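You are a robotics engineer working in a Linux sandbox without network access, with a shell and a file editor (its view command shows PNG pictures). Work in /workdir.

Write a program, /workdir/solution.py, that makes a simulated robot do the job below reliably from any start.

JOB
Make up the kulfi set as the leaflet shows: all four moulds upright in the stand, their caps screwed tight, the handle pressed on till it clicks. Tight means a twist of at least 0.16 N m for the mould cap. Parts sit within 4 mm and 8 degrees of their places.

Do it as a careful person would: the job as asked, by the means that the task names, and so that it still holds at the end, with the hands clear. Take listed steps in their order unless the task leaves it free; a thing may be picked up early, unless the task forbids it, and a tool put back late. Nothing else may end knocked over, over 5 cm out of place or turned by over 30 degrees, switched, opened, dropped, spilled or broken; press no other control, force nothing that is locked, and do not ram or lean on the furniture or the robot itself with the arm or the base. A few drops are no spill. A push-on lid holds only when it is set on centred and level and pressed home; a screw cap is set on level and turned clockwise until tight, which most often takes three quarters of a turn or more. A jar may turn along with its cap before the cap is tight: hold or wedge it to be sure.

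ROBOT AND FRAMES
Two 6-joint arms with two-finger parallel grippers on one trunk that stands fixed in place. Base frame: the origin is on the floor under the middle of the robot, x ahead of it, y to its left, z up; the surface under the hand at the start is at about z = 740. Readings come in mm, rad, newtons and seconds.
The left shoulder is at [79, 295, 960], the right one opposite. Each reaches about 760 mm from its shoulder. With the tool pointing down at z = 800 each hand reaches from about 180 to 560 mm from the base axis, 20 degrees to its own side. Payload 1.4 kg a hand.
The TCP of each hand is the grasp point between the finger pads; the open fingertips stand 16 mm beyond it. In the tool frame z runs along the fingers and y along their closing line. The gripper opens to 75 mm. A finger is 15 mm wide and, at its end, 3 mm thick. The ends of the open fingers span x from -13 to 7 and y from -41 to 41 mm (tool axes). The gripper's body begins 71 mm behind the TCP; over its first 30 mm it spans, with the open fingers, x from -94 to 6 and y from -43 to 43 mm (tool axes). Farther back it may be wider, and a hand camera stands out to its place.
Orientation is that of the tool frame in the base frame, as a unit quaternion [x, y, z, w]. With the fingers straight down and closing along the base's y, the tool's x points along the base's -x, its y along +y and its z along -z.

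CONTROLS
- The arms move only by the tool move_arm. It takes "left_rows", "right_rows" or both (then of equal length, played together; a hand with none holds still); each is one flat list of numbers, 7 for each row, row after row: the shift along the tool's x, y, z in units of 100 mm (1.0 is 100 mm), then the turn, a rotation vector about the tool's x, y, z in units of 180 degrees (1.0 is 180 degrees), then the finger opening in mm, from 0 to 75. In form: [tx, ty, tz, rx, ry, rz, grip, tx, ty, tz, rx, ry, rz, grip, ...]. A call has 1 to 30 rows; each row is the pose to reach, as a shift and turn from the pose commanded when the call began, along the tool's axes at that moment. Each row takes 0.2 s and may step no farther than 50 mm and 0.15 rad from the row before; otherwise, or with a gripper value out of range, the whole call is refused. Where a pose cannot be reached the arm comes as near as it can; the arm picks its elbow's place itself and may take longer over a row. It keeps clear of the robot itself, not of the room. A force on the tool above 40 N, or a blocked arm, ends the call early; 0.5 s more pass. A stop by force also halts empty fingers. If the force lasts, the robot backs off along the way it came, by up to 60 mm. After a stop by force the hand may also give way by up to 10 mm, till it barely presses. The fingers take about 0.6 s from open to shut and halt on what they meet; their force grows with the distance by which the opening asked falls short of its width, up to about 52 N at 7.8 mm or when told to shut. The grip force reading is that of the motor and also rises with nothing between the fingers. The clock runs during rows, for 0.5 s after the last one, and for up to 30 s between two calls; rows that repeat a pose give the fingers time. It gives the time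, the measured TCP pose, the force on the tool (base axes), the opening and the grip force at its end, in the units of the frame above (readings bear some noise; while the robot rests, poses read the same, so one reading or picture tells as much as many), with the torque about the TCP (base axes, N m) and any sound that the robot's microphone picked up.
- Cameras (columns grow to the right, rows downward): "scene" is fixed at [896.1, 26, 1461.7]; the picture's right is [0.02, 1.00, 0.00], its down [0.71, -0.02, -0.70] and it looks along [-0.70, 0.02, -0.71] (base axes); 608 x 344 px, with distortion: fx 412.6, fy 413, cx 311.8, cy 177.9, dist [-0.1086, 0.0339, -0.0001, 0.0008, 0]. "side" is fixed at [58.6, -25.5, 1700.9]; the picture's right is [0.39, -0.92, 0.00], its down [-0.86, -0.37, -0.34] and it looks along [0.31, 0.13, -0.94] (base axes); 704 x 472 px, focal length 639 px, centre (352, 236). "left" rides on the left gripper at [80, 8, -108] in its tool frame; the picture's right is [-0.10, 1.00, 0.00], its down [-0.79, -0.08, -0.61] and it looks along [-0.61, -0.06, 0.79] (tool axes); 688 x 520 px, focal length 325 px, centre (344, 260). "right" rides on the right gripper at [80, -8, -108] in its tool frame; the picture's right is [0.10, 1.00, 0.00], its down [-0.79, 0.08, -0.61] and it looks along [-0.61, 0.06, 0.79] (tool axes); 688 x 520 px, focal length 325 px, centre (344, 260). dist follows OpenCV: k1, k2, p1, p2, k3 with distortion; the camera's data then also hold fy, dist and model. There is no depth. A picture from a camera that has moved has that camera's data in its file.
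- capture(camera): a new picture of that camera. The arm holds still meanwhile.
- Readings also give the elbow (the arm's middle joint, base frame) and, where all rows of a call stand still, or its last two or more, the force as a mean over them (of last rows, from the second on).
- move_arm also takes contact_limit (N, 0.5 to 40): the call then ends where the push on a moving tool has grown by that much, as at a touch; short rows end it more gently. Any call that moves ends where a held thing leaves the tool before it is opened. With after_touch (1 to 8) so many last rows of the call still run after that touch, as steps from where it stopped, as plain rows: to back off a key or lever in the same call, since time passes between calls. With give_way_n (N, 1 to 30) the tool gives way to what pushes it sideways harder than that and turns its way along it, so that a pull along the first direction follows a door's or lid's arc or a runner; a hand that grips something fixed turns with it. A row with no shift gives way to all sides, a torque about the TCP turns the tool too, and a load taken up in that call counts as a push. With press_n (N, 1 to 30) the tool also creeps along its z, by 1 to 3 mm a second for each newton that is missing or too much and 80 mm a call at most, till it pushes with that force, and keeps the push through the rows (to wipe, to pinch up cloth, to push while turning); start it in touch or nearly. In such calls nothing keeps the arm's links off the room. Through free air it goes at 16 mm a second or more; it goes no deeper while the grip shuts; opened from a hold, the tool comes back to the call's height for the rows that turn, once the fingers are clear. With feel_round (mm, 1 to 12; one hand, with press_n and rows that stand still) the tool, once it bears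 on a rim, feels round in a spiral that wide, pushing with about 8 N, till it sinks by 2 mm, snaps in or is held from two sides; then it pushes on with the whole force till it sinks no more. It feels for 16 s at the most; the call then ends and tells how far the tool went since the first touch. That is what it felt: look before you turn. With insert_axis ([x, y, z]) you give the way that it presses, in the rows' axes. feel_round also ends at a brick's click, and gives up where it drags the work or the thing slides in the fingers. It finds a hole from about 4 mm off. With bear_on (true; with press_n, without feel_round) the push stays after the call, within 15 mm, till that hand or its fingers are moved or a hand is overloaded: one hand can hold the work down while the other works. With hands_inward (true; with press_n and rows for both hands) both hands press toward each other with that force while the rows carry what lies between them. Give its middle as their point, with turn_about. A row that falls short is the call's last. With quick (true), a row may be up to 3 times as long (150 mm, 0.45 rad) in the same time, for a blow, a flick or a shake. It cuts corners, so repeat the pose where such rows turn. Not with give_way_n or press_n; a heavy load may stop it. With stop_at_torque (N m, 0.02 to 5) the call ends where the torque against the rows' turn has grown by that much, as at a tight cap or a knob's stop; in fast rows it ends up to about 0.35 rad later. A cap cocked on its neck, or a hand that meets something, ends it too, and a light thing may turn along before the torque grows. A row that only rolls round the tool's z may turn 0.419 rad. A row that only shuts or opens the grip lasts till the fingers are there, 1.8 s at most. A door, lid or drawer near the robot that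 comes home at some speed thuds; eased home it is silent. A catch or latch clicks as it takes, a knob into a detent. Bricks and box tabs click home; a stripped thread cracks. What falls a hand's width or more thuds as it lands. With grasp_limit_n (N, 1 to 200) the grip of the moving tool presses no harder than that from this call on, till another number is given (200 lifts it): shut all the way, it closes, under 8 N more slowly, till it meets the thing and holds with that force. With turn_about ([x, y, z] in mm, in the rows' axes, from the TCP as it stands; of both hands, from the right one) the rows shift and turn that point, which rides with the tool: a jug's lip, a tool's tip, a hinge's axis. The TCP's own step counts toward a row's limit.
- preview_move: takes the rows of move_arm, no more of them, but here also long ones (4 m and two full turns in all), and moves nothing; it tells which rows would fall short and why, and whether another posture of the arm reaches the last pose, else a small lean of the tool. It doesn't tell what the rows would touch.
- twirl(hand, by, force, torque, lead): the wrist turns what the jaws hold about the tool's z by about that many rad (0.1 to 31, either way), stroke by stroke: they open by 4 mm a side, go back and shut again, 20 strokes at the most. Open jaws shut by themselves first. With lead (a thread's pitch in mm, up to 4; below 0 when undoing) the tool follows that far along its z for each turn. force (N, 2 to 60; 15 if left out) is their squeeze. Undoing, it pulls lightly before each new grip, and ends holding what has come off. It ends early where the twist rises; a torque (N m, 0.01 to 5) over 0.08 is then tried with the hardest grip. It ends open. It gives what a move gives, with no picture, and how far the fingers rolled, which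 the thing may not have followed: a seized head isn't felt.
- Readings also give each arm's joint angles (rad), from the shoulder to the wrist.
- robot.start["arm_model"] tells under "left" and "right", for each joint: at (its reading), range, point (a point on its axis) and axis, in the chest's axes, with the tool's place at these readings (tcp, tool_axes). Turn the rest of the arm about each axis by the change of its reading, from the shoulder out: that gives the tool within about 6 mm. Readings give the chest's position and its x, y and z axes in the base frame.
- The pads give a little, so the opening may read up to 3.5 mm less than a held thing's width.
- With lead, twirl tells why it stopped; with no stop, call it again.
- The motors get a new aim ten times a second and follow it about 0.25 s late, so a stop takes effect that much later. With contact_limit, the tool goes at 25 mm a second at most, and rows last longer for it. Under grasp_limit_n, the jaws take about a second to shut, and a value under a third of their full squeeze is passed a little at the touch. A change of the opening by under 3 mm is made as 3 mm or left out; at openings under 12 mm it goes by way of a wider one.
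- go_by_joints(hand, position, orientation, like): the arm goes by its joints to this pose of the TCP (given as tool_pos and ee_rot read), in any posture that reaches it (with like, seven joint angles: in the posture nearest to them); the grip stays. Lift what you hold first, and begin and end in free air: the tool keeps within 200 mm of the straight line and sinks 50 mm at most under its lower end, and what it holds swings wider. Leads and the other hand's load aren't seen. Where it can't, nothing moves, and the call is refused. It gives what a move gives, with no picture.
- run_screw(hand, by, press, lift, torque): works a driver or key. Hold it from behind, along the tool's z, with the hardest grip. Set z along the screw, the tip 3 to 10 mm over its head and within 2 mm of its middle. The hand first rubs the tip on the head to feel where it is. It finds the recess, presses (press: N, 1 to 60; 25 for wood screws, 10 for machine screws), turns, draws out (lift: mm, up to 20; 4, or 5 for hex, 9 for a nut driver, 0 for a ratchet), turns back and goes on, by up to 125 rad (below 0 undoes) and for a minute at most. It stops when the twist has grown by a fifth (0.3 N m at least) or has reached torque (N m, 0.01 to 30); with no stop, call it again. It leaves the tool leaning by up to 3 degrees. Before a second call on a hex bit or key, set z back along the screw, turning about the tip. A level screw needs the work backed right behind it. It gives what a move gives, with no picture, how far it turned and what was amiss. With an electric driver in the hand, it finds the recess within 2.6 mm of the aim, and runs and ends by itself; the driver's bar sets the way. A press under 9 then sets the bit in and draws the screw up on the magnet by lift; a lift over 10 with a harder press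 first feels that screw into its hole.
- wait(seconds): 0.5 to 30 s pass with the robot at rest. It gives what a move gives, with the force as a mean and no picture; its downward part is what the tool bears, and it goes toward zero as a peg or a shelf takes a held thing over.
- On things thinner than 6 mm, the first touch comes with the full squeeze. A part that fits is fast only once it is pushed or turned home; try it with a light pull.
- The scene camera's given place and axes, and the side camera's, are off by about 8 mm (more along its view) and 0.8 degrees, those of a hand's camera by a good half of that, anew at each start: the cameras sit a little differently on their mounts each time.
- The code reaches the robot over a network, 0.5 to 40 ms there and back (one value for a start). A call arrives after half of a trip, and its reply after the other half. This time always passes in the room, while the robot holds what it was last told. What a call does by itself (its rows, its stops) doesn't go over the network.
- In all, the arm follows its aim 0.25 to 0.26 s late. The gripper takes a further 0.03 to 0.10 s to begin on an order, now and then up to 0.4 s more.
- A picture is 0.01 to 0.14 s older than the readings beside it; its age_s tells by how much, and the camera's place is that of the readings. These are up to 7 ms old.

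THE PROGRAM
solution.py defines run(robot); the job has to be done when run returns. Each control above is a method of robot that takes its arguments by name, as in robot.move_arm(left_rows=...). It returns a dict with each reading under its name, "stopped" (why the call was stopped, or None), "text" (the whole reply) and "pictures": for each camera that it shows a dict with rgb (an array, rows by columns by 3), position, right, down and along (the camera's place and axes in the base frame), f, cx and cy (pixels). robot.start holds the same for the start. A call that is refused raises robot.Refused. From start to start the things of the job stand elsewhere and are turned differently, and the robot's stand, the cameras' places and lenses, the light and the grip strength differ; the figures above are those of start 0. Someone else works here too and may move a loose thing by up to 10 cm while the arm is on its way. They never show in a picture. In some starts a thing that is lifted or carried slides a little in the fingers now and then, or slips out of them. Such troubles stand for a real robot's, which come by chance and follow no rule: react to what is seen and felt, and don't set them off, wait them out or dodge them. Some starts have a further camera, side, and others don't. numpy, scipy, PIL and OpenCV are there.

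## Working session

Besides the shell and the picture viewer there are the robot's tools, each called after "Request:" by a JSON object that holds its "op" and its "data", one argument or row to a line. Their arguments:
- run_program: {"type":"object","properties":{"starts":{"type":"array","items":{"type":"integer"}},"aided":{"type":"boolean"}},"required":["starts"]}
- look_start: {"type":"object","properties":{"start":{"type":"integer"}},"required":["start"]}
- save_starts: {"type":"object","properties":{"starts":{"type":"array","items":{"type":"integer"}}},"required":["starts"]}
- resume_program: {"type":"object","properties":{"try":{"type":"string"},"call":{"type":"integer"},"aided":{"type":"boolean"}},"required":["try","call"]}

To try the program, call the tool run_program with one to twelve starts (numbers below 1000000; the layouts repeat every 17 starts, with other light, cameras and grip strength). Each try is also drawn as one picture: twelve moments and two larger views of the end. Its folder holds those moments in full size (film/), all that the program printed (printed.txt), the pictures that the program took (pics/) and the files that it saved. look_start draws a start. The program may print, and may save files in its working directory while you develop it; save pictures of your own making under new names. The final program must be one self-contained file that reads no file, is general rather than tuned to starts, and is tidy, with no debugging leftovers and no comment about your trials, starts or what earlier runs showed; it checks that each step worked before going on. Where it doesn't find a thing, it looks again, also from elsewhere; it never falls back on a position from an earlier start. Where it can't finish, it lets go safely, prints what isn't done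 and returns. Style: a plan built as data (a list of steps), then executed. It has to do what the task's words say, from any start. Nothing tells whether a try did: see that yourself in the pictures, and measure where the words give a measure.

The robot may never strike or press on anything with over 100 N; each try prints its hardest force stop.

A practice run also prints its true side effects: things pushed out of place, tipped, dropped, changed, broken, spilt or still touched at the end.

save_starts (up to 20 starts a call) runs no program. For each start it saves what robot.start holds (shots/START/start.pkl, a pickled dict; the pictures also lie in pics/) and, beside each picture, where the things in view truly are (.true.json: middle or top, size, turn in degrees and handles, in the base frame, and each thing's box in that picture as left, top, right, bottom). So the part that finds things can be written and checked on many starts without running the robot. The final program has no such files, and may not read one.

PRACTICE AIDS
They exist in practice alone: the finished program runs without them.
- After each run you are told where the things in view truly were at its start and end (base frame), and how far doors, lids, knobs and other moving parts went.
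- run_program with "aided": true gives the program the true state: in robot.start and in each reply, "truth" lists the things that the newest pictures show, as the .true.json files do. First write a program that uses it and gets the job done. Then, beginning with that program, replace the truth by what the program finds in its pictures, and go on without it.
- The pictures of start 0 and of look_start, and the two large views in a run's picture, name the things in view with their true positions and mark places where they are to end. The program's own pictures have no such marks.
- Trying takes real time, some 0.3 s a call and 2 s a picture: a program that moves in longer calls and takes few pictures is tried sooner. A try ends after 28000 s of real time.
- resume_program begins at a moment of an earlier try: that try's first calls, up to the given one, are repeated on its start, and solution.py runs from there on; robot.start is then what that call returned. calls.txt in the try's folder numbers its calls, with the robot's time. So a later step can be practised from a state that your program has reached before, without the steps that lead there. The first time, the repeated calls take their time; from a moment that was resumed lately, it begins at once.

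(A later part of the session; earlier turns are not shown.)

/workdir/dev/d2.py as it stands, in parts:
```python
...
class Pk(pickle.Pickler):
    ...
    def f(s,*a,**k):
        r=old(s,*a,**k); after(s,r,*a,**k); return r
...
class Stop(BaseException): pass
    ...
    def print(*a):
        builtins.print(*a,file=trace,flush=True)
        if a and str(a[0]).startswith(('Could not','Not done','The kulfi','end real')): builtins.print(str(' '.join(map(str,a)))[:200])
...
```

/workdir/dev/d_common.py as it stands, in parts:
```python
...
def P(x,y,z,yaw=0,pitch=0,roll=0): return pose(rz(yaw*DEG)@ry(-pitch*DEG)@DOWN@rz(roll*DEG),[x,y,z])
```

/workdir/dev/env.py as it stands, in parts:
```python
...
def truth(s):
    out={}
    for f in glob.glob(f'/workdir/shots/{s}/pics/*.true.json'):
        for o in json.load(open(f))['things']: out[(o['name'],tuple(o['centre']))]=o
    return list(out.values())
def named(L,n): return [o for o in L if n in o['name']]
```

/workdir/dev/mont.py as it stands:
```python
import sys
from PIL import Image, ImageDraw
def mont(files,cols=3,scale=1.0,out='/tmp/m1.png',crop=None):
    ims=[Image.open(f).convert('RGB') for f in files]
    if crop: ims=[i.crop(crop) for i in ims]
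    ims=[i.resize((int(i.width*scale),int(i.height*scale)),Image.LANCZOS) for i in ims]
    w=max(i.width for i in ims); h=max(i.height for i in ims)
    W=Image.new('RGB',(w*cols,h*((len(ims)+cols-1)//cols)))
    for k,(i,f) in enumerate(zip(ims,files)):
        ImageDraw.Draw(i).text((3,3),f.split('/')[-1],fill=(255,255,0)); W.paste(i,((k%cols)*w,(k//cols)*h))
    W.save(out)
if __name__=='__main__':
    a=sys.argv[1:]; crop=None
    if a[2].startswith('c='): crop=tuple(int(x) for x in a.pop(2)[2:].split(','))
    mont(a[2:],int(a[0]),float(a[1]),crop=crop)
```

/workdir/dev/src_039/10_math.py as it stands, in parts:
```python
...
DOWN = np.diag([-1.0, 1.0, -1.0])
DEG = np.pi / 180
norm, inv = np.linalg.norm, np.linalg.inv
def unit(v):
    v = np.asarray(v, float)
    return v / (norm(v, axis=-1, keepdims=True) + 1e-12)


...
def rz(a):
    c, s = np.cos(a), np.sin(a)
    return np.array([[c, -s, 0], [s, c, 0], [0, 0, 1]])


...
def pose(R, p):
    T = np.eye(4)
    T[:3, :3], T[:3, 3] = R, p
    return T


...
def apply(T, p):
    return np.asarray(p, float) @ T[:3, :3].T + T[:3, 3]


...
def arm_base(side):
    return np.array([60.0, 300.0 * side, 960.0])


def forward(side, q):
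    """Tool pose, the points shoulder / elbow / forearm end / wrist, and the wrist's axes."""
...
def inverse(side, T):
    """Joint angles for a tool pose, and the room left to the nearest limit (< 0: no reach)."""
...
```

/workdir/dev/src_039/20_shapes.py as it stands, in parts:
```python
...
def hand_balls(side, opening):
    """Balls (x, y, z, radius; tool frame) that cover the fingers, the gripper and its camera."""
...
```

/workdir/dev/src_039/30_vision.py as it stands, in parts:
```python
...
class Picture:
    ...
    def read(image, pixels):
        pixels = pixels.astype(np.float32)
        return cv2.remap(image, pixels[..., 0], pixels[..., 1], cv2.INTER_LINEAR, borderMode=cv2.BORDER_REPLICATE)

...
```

```bash
cd /workdir && cat dev/env.py; cat > /tmp/occ.py <<'E'
exec(open('/workdir/dev/env.py').read())
import glob,os,pickle
cams=[(-310,730,1580),(-169,524,1804),(-97,803,2261),(23,644,1893),(35,449,1636),(158,-555,1613),(159,731,1416),(292,639,1605),(302,-472,1683),(561,581,1567),(634,-561,1344),(-250,-600,1600),(-50,-550,1650),(896,26,1462)]
pts=np.array([(x,y,790) for x in range(290,600,30) for y in range(-120,190,30)],float)
def hid(side,q,cam):
    T,(sh,el,fo,wr),pitch=forward(side,q)
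    hb=hand_balls(side,75); P=np.vstack([apply(T,hb[:,:3]),[wr,wr-45*pitch[:,0]],np.linspace(fo,el,6),np.linspace(el,sh,6)]); R=np.r_[hb[:,3]+5,[45]*14]
    d=unit(pts-cam); rel=P-cam
    dist=norm(np.cross(rel[None],d[:,None]),axis=2)
    return (dist<R).any(1).mean(), (abs(P[:,1])+R).max()
for cam in cams:
    cam=np.array(cam,float); side=np.sign(cam[1]); print(cam)
    for r,z in ((190,1050),(250,1000),(250,1100),(330,1100)):
        out=[]
        for yaw in (-20,0,20,40,60,80,100):
            Rz=rz(side*yaw*DEG); T=pose(Rz@DOWN,arm_base(side)+Rz@(r,0,z-960)); q,room=inverse(side,T)
            h,ext=hid(side,q,cam); out.append('%3d:%.2f(%d)'%(yaw,h,ext))
        print('   ',r,z,'%.2f'%room,*out)
E
python3 /tmp/occ.py
```

```text
import pickle,sys,time,json,glob,os
for f in sorted(glob.glob('/workdir/src/[0-9]*.py')): exec(compile(open(f).read(),f,'exec'))
np.set_printoptions(suppress=True, precision=1, linewidth=200)
def start(s): return pickle.load(open(f'/workdir/shots/{s}/start.pkl','rb'))
def truth(s):
    out={}
    for f in glob.glob(f'/workdir/shots/{s}/pics/*.true.json'):
        for o in json.load(open(f))['things']: out[(o['name'],tuple(o['centre']))]=o
    return list(out.values())
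def named(L,n): return [o for o in L if n in o['name']]
[-310.  730. 1580.]
    190 1050 -0.07 -20:0.45(348)   0:0.52(368)  20:0.55(460)  40:0.61(534)  60:0.63(586)  80:0.74(619) 100:0.93(619)
    250 1000 0.14 -20:0.51(338)   0:0.52(368)  20:0.58(481)  40:0.60(572)  60:0.67(638)  80:0.80(678) 100:0.93(678)
    250 1100 -0.30 -20:0.42(338)   0:0.49(368)  20:0.53(481)  40:0.55(572)  60:0.63(638)  80:0.76(678) 100:0.91(678)
    330 1100 -0.62 -20:0.45(338)   0:0.45(368)  20:0.40(507)  40:0.29(622)  60:0.16(705)  80:0.03(755) 100:0.01(755)
[-169.  524. 1804.]
    190 1050 -0.07 -20:0.65(348)   0:0.50(368)  20:0.32(460)  40:0.15(534)  60:0.09(586)  80:0.06(619) 100:0.04(619)
    250 1000 0.14 -20:0.62(338)   0:0.45(368)  20:0.24(481)  40:0.09(572)  60:0.05(638)  80:0.02(678) 100:0.02(678)
    250 1100 -0.30 -20:0.55(338)   0:0.46(368)  20:0.26(481)  40:0.08(572)  60:0.02(638)  80:0.00(678) 100:0.00(678)
    330 1100 -0.62 -20:0.42(338)   0:0.23(368)  20:0.00(507)  40:0.00(622)  60:0.00(705)  80:0.00(755) 100:0.00(755)
[ -97.  803. 2261.]
    190 1050 -0.07 -20:0.55(348)   0:0.54(368)  20:0.31(460)  40:0.07(534)  60:0.00(586)  80:0.00(619) 100:0.00(619)
    250 1000 0.14 -20:0.60(338)   0:0.53(368)  20:0.22(481)  40:0.02(572)  60:0.00(638)  80:0.00(678) 100:0.00(678)
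    250 1100 -0.30 -20:0.53(338)   0:0.60(368)  20:0.36(481)  40:0.07(572)  60:0.00(638)  80:0.00(678) 100:0.00(678)
    330 1100 -0.62 -20:0.48(338)   0:0.41(368)  20:0.12(507)  40:0.00(622)  60:0.00(705)  80:0.00(755) 100:0.00(755)
[  23.  644. 1893.]
    190 1050 -0.07 -20:0.61(348)   0:0.72(368)  20:0.38(460)  40:0.07(534)  60:0.00(586)  80:0.00(619) 100:0.00(619)
    250 1000 0.14 -20:0.69(338)   0:0.63(368)  20:0.25(481)  40:0.02(572)  60:0.00(638)  80:0.00(678) 100:0.00(678)
    250 1100 -0.30 -20:0.57(338)   0:0.69(368)  20:0.45(481)  40:0.07(572)  60:0.00(638)  80:0.00(678) 100:0.00(678)
    330 1100 -0.62 -20:0.50(338)   0:0.46(368)  20:0.12(507)  40:0.00(622)  60:0.00(705)  80:0.00(755) 100:0.00(755)
[  35.  449. 1636.]
    190 1050 -0.07 -20:0.81(348)   0:0.60(368)  20:0.24(460)  40:0.02(534)  60:0.00(586)  80:0.00(619) 100:0.00(619)
    250 1000 0.14 -20:0.78(338)   0:0.45(368)  20:0.12(481)  40:0.00(572)  60:0.00(638)  80:0.00(678) 100:0.00(678)
    250 1100 -0.30 -20:0.73(338)   0:0.60(368)  20:0.21(481)  40:0.00(572)  60:0.00(638)  80:0.00(678) 100:0.00(678)
    330 1100 -0.62 -20:0.55(338)   0:0.26(368)  20:0.00(507)  40:0.00(622)  60:0.00(705)  80:0.00(755) 100:0.00(755)
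[ 158. -555. 1613.]
    190 1050 -0.07 -20:0.69(348)   0:0.98(368)  20:0.50(460)  40:0.02(534)  60:0.00(586)  80:0.00(619) 100:0.00(619)
    250 1000 0.14 -20:0.81(338)   0:0.75(368)  20:0.21(481)  40:0.00(572)  60:0.00(638)  80:0.00(678) 100:0.00(678)
    250 1100 -0.30 -20:0.60(338)   0:0.94(368)  20:0.59(481)  40:0.02(572)  60:0.00(638)  80:0.00(678) 100:0.00(678)
    330 1100 -0.62 -20:0.60(338)   0:0.55(368)  20:0.07(507)  40:0.00(622)  60:0.00(705)  80:0.00(755) 100:0.00(755)
[ 159.  731. 1416.]
    190 1050 -0.07 -20:0.08(348)   0:0.37(368)  20:0.73(460)  40:0.88(534)  60:0.42(586)  80:0.00(619) 100:0.00(619)
    250 1000 0.14 -20:0.19(338)   0:0.60(368)  20:0.68(481)  40:0.83(572)  60:0.68(638)  80:0.00(678) 100:0.00(678)
    250 1100 -0.30 -20:0.00(338)   0:0.14(368)  20:0.44(481)  40:0.87(572)  60:1.00(638)  80:0.00(678) 100:0.00(678)
    330 1100 -0.62 -20:0.00(338)   0:0.10(368)  20:0.42(507)  40:0.83(622)  60:1.00(705)  80:0.00(755) 100:0.00(755)
[ 292.  639. 1605.]
    190 1050 -0.07 -20:0.18(348)   0:0.49(368)  20:0.40(460)  40:0.00(534)  60:0.00(586)  80:0.00(619) 100:0.00(619)
    250 1000 0.14 -20:0.36(338)   0:0.77(368)  20:0.44(481)  40:0.00(572)  60:0.00(638)  80:0.00(678) 100:0.00(678)
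    250 1100 -0.30 -20:0.21(338)   0:0.63(368)  20:0.94(481)  40:0.17(572)  60:0.00(638)  80:0.00(678) 100:0.00(678)
    330 1100 -0.62 -20:0.17(338)   0:0.74(368)  20:0.83(507)  40:0.07(622)  60:0.00(705)  80:0.00(755) 100:0.00(755)
[ 302. -472. 1683.]
    190 1050 -0.07 -20:0.34(348)   0:0.20(368)  20:0.00(460)  40:0.00(534)  60:0.00(586)  80:0.00(619) 100:0.00(619)
    250 1000 0.14 -20:0.58(338)   0:0.23(368)  20:0.00(481)  40:0.00(572)  60:0.00(638)  80:0.00(678) 100:0.00(678)
    250 1100 -0.30 -20:0.65(338)   0:0.63(368)  20:0.00(481)  40:0.00(572)  60:0.00(638)  80:0.00(678) 100:0.00(678)
    330 1100 -0.62 -20:0.76(338)   0:0.44(368)  20:0.00(507)  40:0.00(622)  60:0.00(705)  80:0.00(755) 100:0.00(755)
[ 561.  581. 1567.]
    190 1050 -0.07 -20:0.00(348)   0:0.00(368)  20:0.00(460)  40:0.00(534)  60:0.00(586)  80:0.00(619) 100:0.00(619)
    250 1000 0.14 -20:0.05(338)   0:0.10(368)  20:0.00(481)  40:0.00(572)  60:0.00(638)  80:0.00(678) 100:0.00(678)
    250 1100 -0.30 -20:0.00(338)   0:0.00(368)  20:0.00(481)  40:0.00(572)  60:0.00(638)  80:0.00(678) 100:0.00(678)
    330 1100 -0.62 -20:0.10(338)   0:0.45(368)  20:0.07(507)  40:0.00(622)  60:0.00(705)  80:0.00(755) 100:0.00(755)
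[ 634. -561. 1344.]
    190 1050 -0.07 -20:0.00(348)   0:0.00(368)  20:0.00(460)  40:0.00(534)  60:0.00(586)  80:0.00(619) 100:0.00(619)
    250 1000 0.14 -20:0.00(338)   0:0.00(368)  20:0.00(481)  40:0.00(572)  60:0.00(638)  80:0.00(678) 100:0.00(678)
    250 1100 -0.30 -20:0.00(338)   0:0.00(368)  20:0.00(481)  40:0.00(572)  60:0.00(638)  80:0.00(678) 100:0.00(678)
    330 1100 -0.62 -20:0.00(338)   0:0.00(368)  20:0.00(507)  40:0.00(622)  60:0.00(705)  80:0.00(755) 100:0.00(755)
[-250. -600. 1600.]
    190 1050 -0.07 -20:0.75(348)   0:0.80(368)  20:0.82(460)  40:0.83(534)  60:0.85(586)  80:0.84(619) 100:0.77(619)
    250 1000 0.14 -20:0.71(338)   0:0.66(368)  20:0.60(481)  40:0.57(572)  60:0.54(638)  80:0.50(678) 100:0.43(678)
    250 1100 -0.30 -20:0.57(338)   0:0.53(368)  20:0.46(481)  40:0.38(572)  60:0.33(638)  80:0.31(678) 100:0.27(678)
    330 1100 -0.62 -20:0.41(338)   0:0.23(368)  20:0.02(507)  40:0.00(622)  60:0.00(705)  80:0.00(755) 100:0.00(755)
[ -50. -550. 1650.]
    190 1050 -0.07 -20:0.84(348)   0:0.74(368)  20:0.49(460)  40:0.23(534)  60:0.07(586)  80:0.02(619) 100:0.00(619)
    250 1000 0.14 -20:0.83(338)   0:0.62(368)  20:0.33(481)  40:0.12(572)  60:0.03(638)  80:0.00(678) 100:0.00(678)
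    250 1100 -0.30 -20:0.68(338)   0:0.66(368)  20:0.43(481)  40:0.15(572)  60:0.02(638)  80:0.00(678) 100:0.00(678)
    330 1100 -0.62 -20:0.50(338)   0:0.26(368)  20:0.00(507)  40:0.00(622)  60:0.00(705)  80:0.00(755) 100:0.00(755)
[ 896.   26. 1462.]
    190 1050 -0.07 -20:0.00(348)   0:0.00(368)  20:0.00(460)  40:0.00(534)  60:0.00(586)  80:0.00(619) 100:0.00(619)
    250 1000 0.14 -20:0.00(338)   0:0.00(368)  20:0.00(481)  40:0.00(572)  60:0.00(638)  80:0.00(678) 100:0.00(678)
    250 1100 -0.30 -20:0.00(338)   0:0.00(368)  20:0.00(481)  40:0.00(572)  60:0.00(638)  80:0.00(678) 100:0.00(678)
    330 1100 -0.62 -20:0.00(338)   0:0.00(368)  20:0.00(507)  40:0.00(622)  60:0.00(705)  80:0.00(755) 100:0.00(755)
```

```bash
cd /workdir && python3 - <<'E'
import glob,pickle,numpy as np,json
for f in sorted(glob.glob('runs/0[34]*/pics/*_scene.json')):
    if '000_scene' not in f and '001_scene' not in f: continue
    d=json.load(open(f))
    p=d.get('position')
    if p and p[0]<600: print(f,np.round(p))
E
ls runs/040_start81 runs/040_start81/pics | head -30
```

```text
runs/036_start35/pics/000_scene.json [ 555.  702. 1548.]
runs/037_start45/pics/000_scene.json [ 133.  473. 1672.]
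runs/038_start53/pics/000_scene.json [ 584.  700. 1358.]
runs/038_start56/pics/000_scene.json [ 231. -549. 1646.]
runs/038_start61/pics/000_scene.json [  85.  710. 1426.]
runs/038_start62/pics/000_scene.json [ 577.  665. 1509.]
runs/039_start78/pics/000_scene.json [-141. -277. 1598.]
runs/039_start79/pics/000_scene.json [ 558.  917. 1504.]
runs/039_start81/pics/000_scene.json [-306.  725. 1583.]
runs/039_start84/pics/000_scene.json [ -46. 1315. 1723.]
runs/040_start78/pics/000_scene.json [-141. -277. 1598.]
runs/040_start79/pics/000_scene.json [ 558.  917. 1504.]
runs/040_start81/pics/000_scene.json [-306.  725. 1583.]
runs/040_start84/pics/000_scene.json [ -46. 1315. 1723.]
runs/040_start81:
calls.txt
film
film.png
log.pkl
pics
printed.txt
solution.py
state_0.pkl
state_10.pkl
state_11.pkl
state_3.pkl
state_4.pkl
state_5.pkl
state_6.pkl
state_7.pkl
state_8.pkl
state_9.pkl
trace.txt

runs/040_start81/pics:
000_left.json
000_left.png
000_right.json
000_right.png
000_scene.json
000_scene.png
000_side.json
000_side.png
004_scene.json
```

```bash
cd /workdir && python3 dev/mont.py 3 1 runs/040_start81/pics/000_scene.png runs/040_start81/pics/004_scene.png runs/040_start84/pics/000_scene.png runs/040_start78/pics/000_scene.png runs/038_start61/pics/000_scene.png shots/1014/pics/000_scene.png shots/1030/pics/000_scene.png shots/1008/pics/000_scene.png shots/1034/pics/000_scene.png; ls shots/1014/pics
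```

```text
000_left.json
000_left.png
000_left.true.json
000_right.json
000_right.png
000_right.true.json
000_scene.json
000_scene.png
000_scene.true.json
000_side.json
000_side.png
000_side.true.json
```

View /tmp/m1.png

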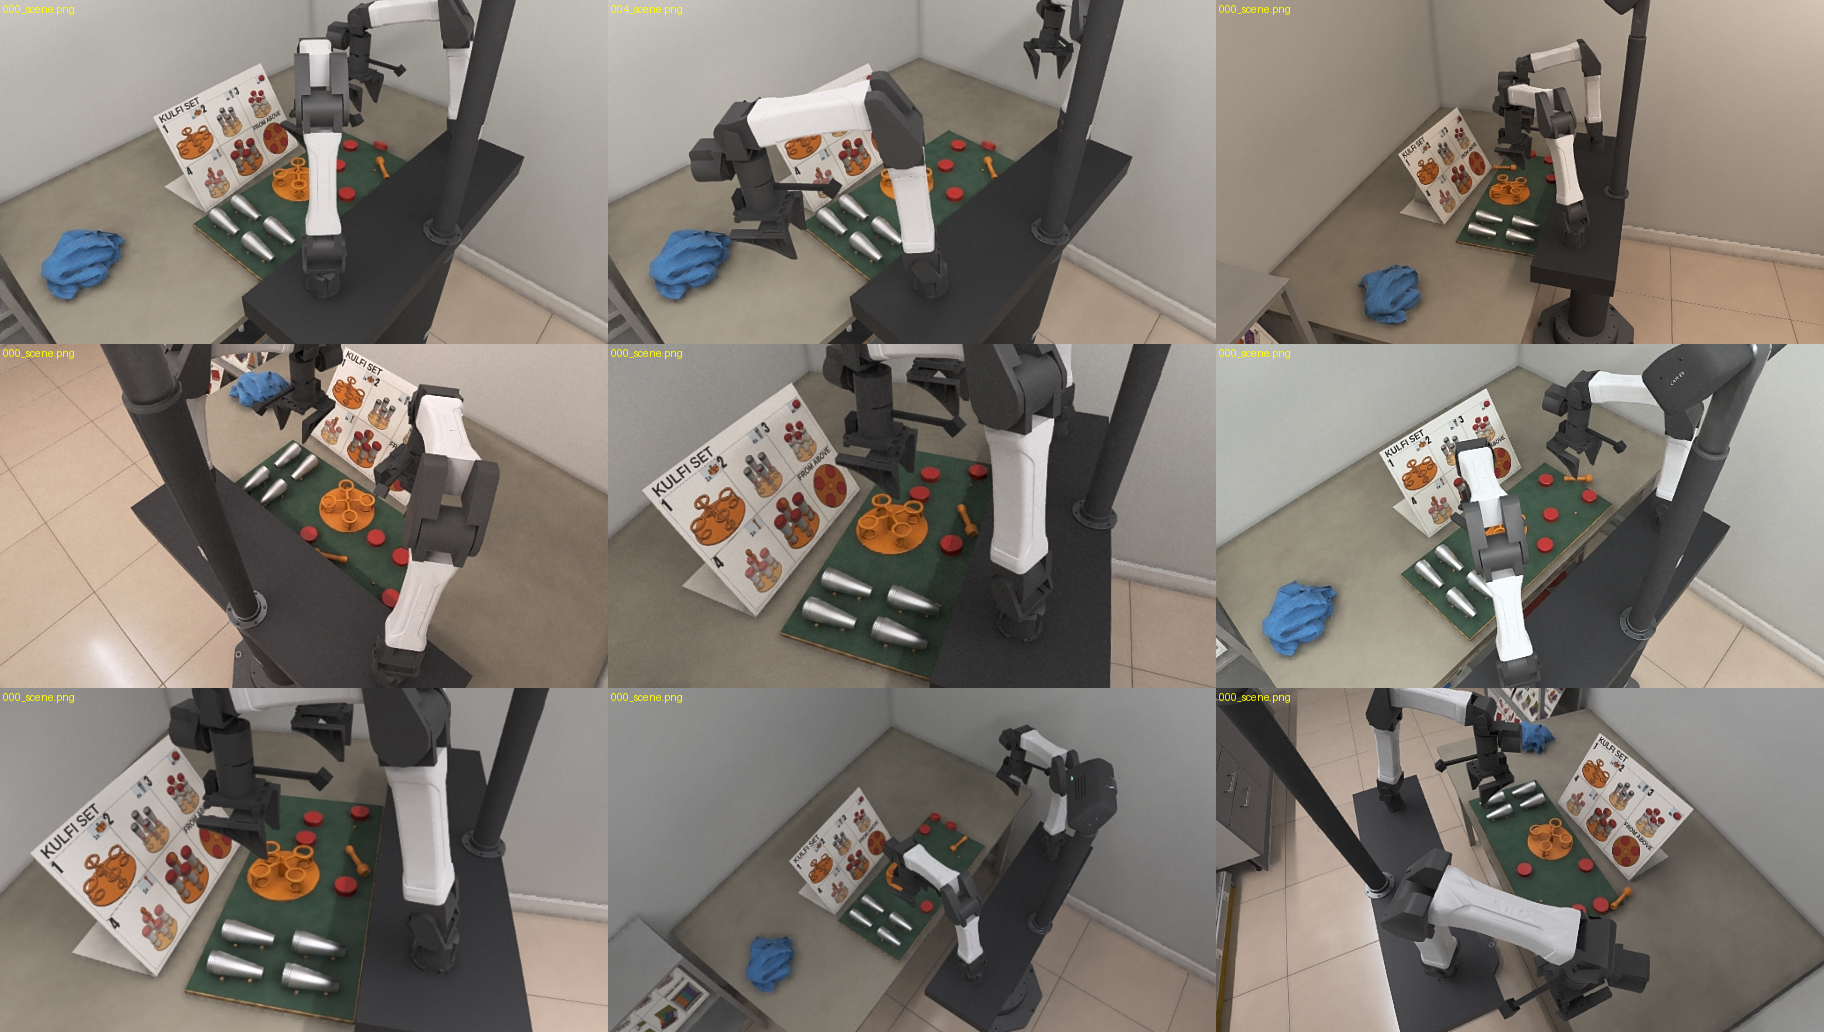

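```bash
cd /workdir && cat > /tmp/wall.py <<'E'
exec(open('/workdir/dev/env.py').read())
def hit(f,px,z=740):
    d=json.load(open(f)); K=np.array([[d['f'],0,d['cx']],[0,d.get('fy',d['f']),d['cy']],[0,0,1]])
    u=cv2.undistortPoints(np.array([[px]],float),K,np.array(d.get('dist') or [0]*5,float))[0,0]
    r=u[0]*np.array(d['right'])+u[1]*np.array(d['down'])+d['along']; p=np.array(d['position']); return p+r*(z-p[2])/r[2]
print(hit('runs/040_start81/pics/004_scene.json',(312,58)),named(truth(81%17),'kit board')[0]['centre'])
print(hit('shots/1008/pics/000_scene.json',(893-608,727-688)),named(truth(1008%17),'kit board')[0]['centre'])
print(hit('shots/1008/pics/000_scene.json',(672-608,933-688)))
print(hit('shots/1014/pics/000_scene.json',(1519-1216,367-344)),named(truth(1014%17),'kit board')[0]['centre'])
for k in range(17):
    t=truth(k); b=np.array(named(t,'kit board')[0]['centre'])
    print(k,b,[(o['name'],np.array(o['centre'])-[b[0],b[1],0],o.get('size')) for o in t if not any(n in o['name'] for n in('kit board','mould','cap','handle','stand'))])
E
python3 /tmp/wall.py
```

```text
[1009.9 -732.1  740. ] [365.0, 5.0, 750.0]
[1100.2 -722.3  740. ] [465.0, 55.0, 750.0]
[1109.   765.2  740. ]
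[1094.5 -782.3  740. ] [415.0, -45.0, 750.0]
0 [365.  55. 750.] [('kulfi set leaflet', array([275.,   5., 873.]), [420.0, 193.0, 265.0])]
1 [465. 105. 750.] []
2 [365.  55. 750.] [('kulfi set leaflet', array([284., -68., 873.]), [420.0, 193.0, 265.0])]
3 [365. 105. 750.] [('kulfi set leaflet', array([302.,  16., 873.]), [420.0, 193.0, 265.0])]
4 [465. 105. 750.] []
5 [465.  55. 750.] [('kulfi set leaflet', array([283.,  99., 873.]), [420.0, 193.0, 265.0])]
6 [415.  55. 750.] [('kulfi set leaflet', array([283.,  75., 873.]), [420.0, 193.0, 265.0])]
7 [415.   5. 750.] [('kulfi set leaflet', array([300.,  15., 873.]), [420.0, 193.0, 265.0])]
8 [365. 105. 750.] [('kulfi set leaflet', array([297., -35., 873.]), [420.0, 193.0, 265.0])]
9 [415. 105. 750.] [('kulfi set leaflet', array([270.,  69., 873.]), [420.0, 193.0, 265.0])]
10 [315.  55. 750.] [('kulfi set leaflet', array([294.,  84., 873.]), [420.0, 193.0, 265.0])]
11 [415. -45. 750.] [('kulfi set leaflet', array([291., -37., 873.]), [420.0, 193.0, 265.0])]
12 [465.   5. 750.] []
13 [365.   5. 750.] [('kulfi set leaflet', array([278.,  62., 873.]), [420.0, 193.0, 265.0])]
14 [465.   5. 750.] []
15 [415.  55. 750.] [('kulfi set leaflet', array([292., -41., 873.]), [420.0, 193.0, 265.0])]
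16 [315. -45. 750.] [('kulfi set leaflet', array([299.,  20., 873.]), [420.0, 193.0, 265.0])]
```

```bash
cd /workdir && cat > /tmp/occ.py <<'E'
exec(open('/workdir/dev/env.py').read())
rng=np.random.default_rng(1)
def balls(side,q):
    T,(sh,el,fo,wr),pitch=forward(side,q)
    hb=hand_balls(side,75); P=np.vstack([apply(T,hb[:,:3]),[wr,wr-45*pitch[:,0]],np.linspace(fo,el,6),np.linspace(el,sh,6)]); R=np.r_[hb[:,3]+5,[42]*14]
    return P,R
q0=inverse(1,pose(rz(40*DEG)@DOWN,(245,470,1000)))[0]; print(q0.round(2).tolist())
C={}
for yaw in (-25,0,25,40,80):
    for lean in (-0.35,0,0.3,0.5):
        q=q0.copy(); q[0]=-yaw*DEG; q[1]+=lean; q[2]-=lean*(1.3 if lean>0 else 1); q[5]=0
        P,R=balls(1,q); ext=(P[:,1]+R).max()
        if ext<600: C[yaw,lean]=[balls(s,q) for s in (1,-1)]; print(yaw,lean,round(ext),forward(1,q)[0][:3,3],'inner',round((P[:,1]-R).min()),'x',round((P[:,0]+R).max()))
rows=[]
for n in range(1500):
    st=np.array([rng.choice([365,415,465,515]),rng.choice([-45,5,55,105]),770.]); az=rng.uniform(50,150)*DEG*rng.choice([1,-1]); el=rng.uniform(35,62)*DEG; d=rng.uniform(850,1700)
    cam=np.array([400,60,770])+d*np.array([np.cos(az)*np.cos(el),np.sin(az)*np.cos(el),np.sin(el)])
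    pts=st+np.array([(r*np.cos(a),r*np.sin(a),0) for r in (30,70) for a in np.arange(0,6.28,.5)])
    dd=unit(pts-cam)
    def hid(P,R): return (norm(np.cross((P-cam)[None],dd[:,None]),axis=2)<R).any(1)
    rows.append([(hid(*v[0])|hid(*v[1])).mean() for v in C.values()])
rows=np.array(rows); keys=list(C); ch=[keys.index((40,0))]
for k in range(5):
    cur=rows[:,ch].min(1); print([keys[c] for c in ch],[(cur>t).mean().round(3) for t in (0.05,.2,.4)])
    ch.append(int(np.argmin([np.minimum(cur,rows[:,j]).mean() for j in range(len(keys))])))
E
python3 /tmp/occ.py
```

```text
[-0.74, 0.09, 1.65, 1.4, 1.57, -0.04]
-25 -0.35 362 [204.7 232.5 992. ] inner 132 x 327
-25 0 334 [ 287.7  193.8 1000. ] inner 93 x 410
-25 0.3 334 [ 374.6  153.3 1001. ] inner 55 x 483
-25 0.5 334 [427.5 128.7 990.3] inner 32 x 532
0 -0.35 368 [219.6 300.  992. ] inner 232 x 350
0 0 368 [ 311.2  300.  1000. ] inner 232 x 442
0 0.3 368 [ 407.1  300.  1001. ] inner 232 x 522
0 0.5 368 [465.4 300.  990.3] inner 232 x 570
25 -0.35 468 [204.7 367.5 992. ] inner 238 x 327
25 0 507 [ 287.7  406.2 1000. ] inner 266 x 410
25 0.3 545 [ 374.6  446.7 1001. ] inner 266 x 483
25 0.5 568 [427.5 471.3 990.3] inner 266 x 532
40 -0.35 515 [182.3 402.6 992. ] inner 227 x 298
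40 0 574 [ 252.4  461.5 1000. ] inner 271 x 368
80 -0.35 586 [ 87.7 457.2 992. ] inner 210 x 171
[(40, 0)] [np.float64(0.24), np.float64(0.199), np.float64(0.163)]
[(40, 0), (-25, 0.3)] [np.float64(0.129), np.float64(0.073), np.float64(0.049)]
[(40, 0), (-25, 0.3), (25, 0.5)] [np.float64(0.087), np.float64(0.022), np.float64(0.006)]
[(40, 0), (-25, 0.3), (25, 0.5), (80, -0.35)] [np.float64(0.045), np.float64(0.013), np.float64(0.005)]
[(40, 0), (-25, 0.3), (25, 0.5), (80, -0.35), (-25, 0)] [np.float64(0.041), np.float64(0.008), np.float64(0.001)]
```

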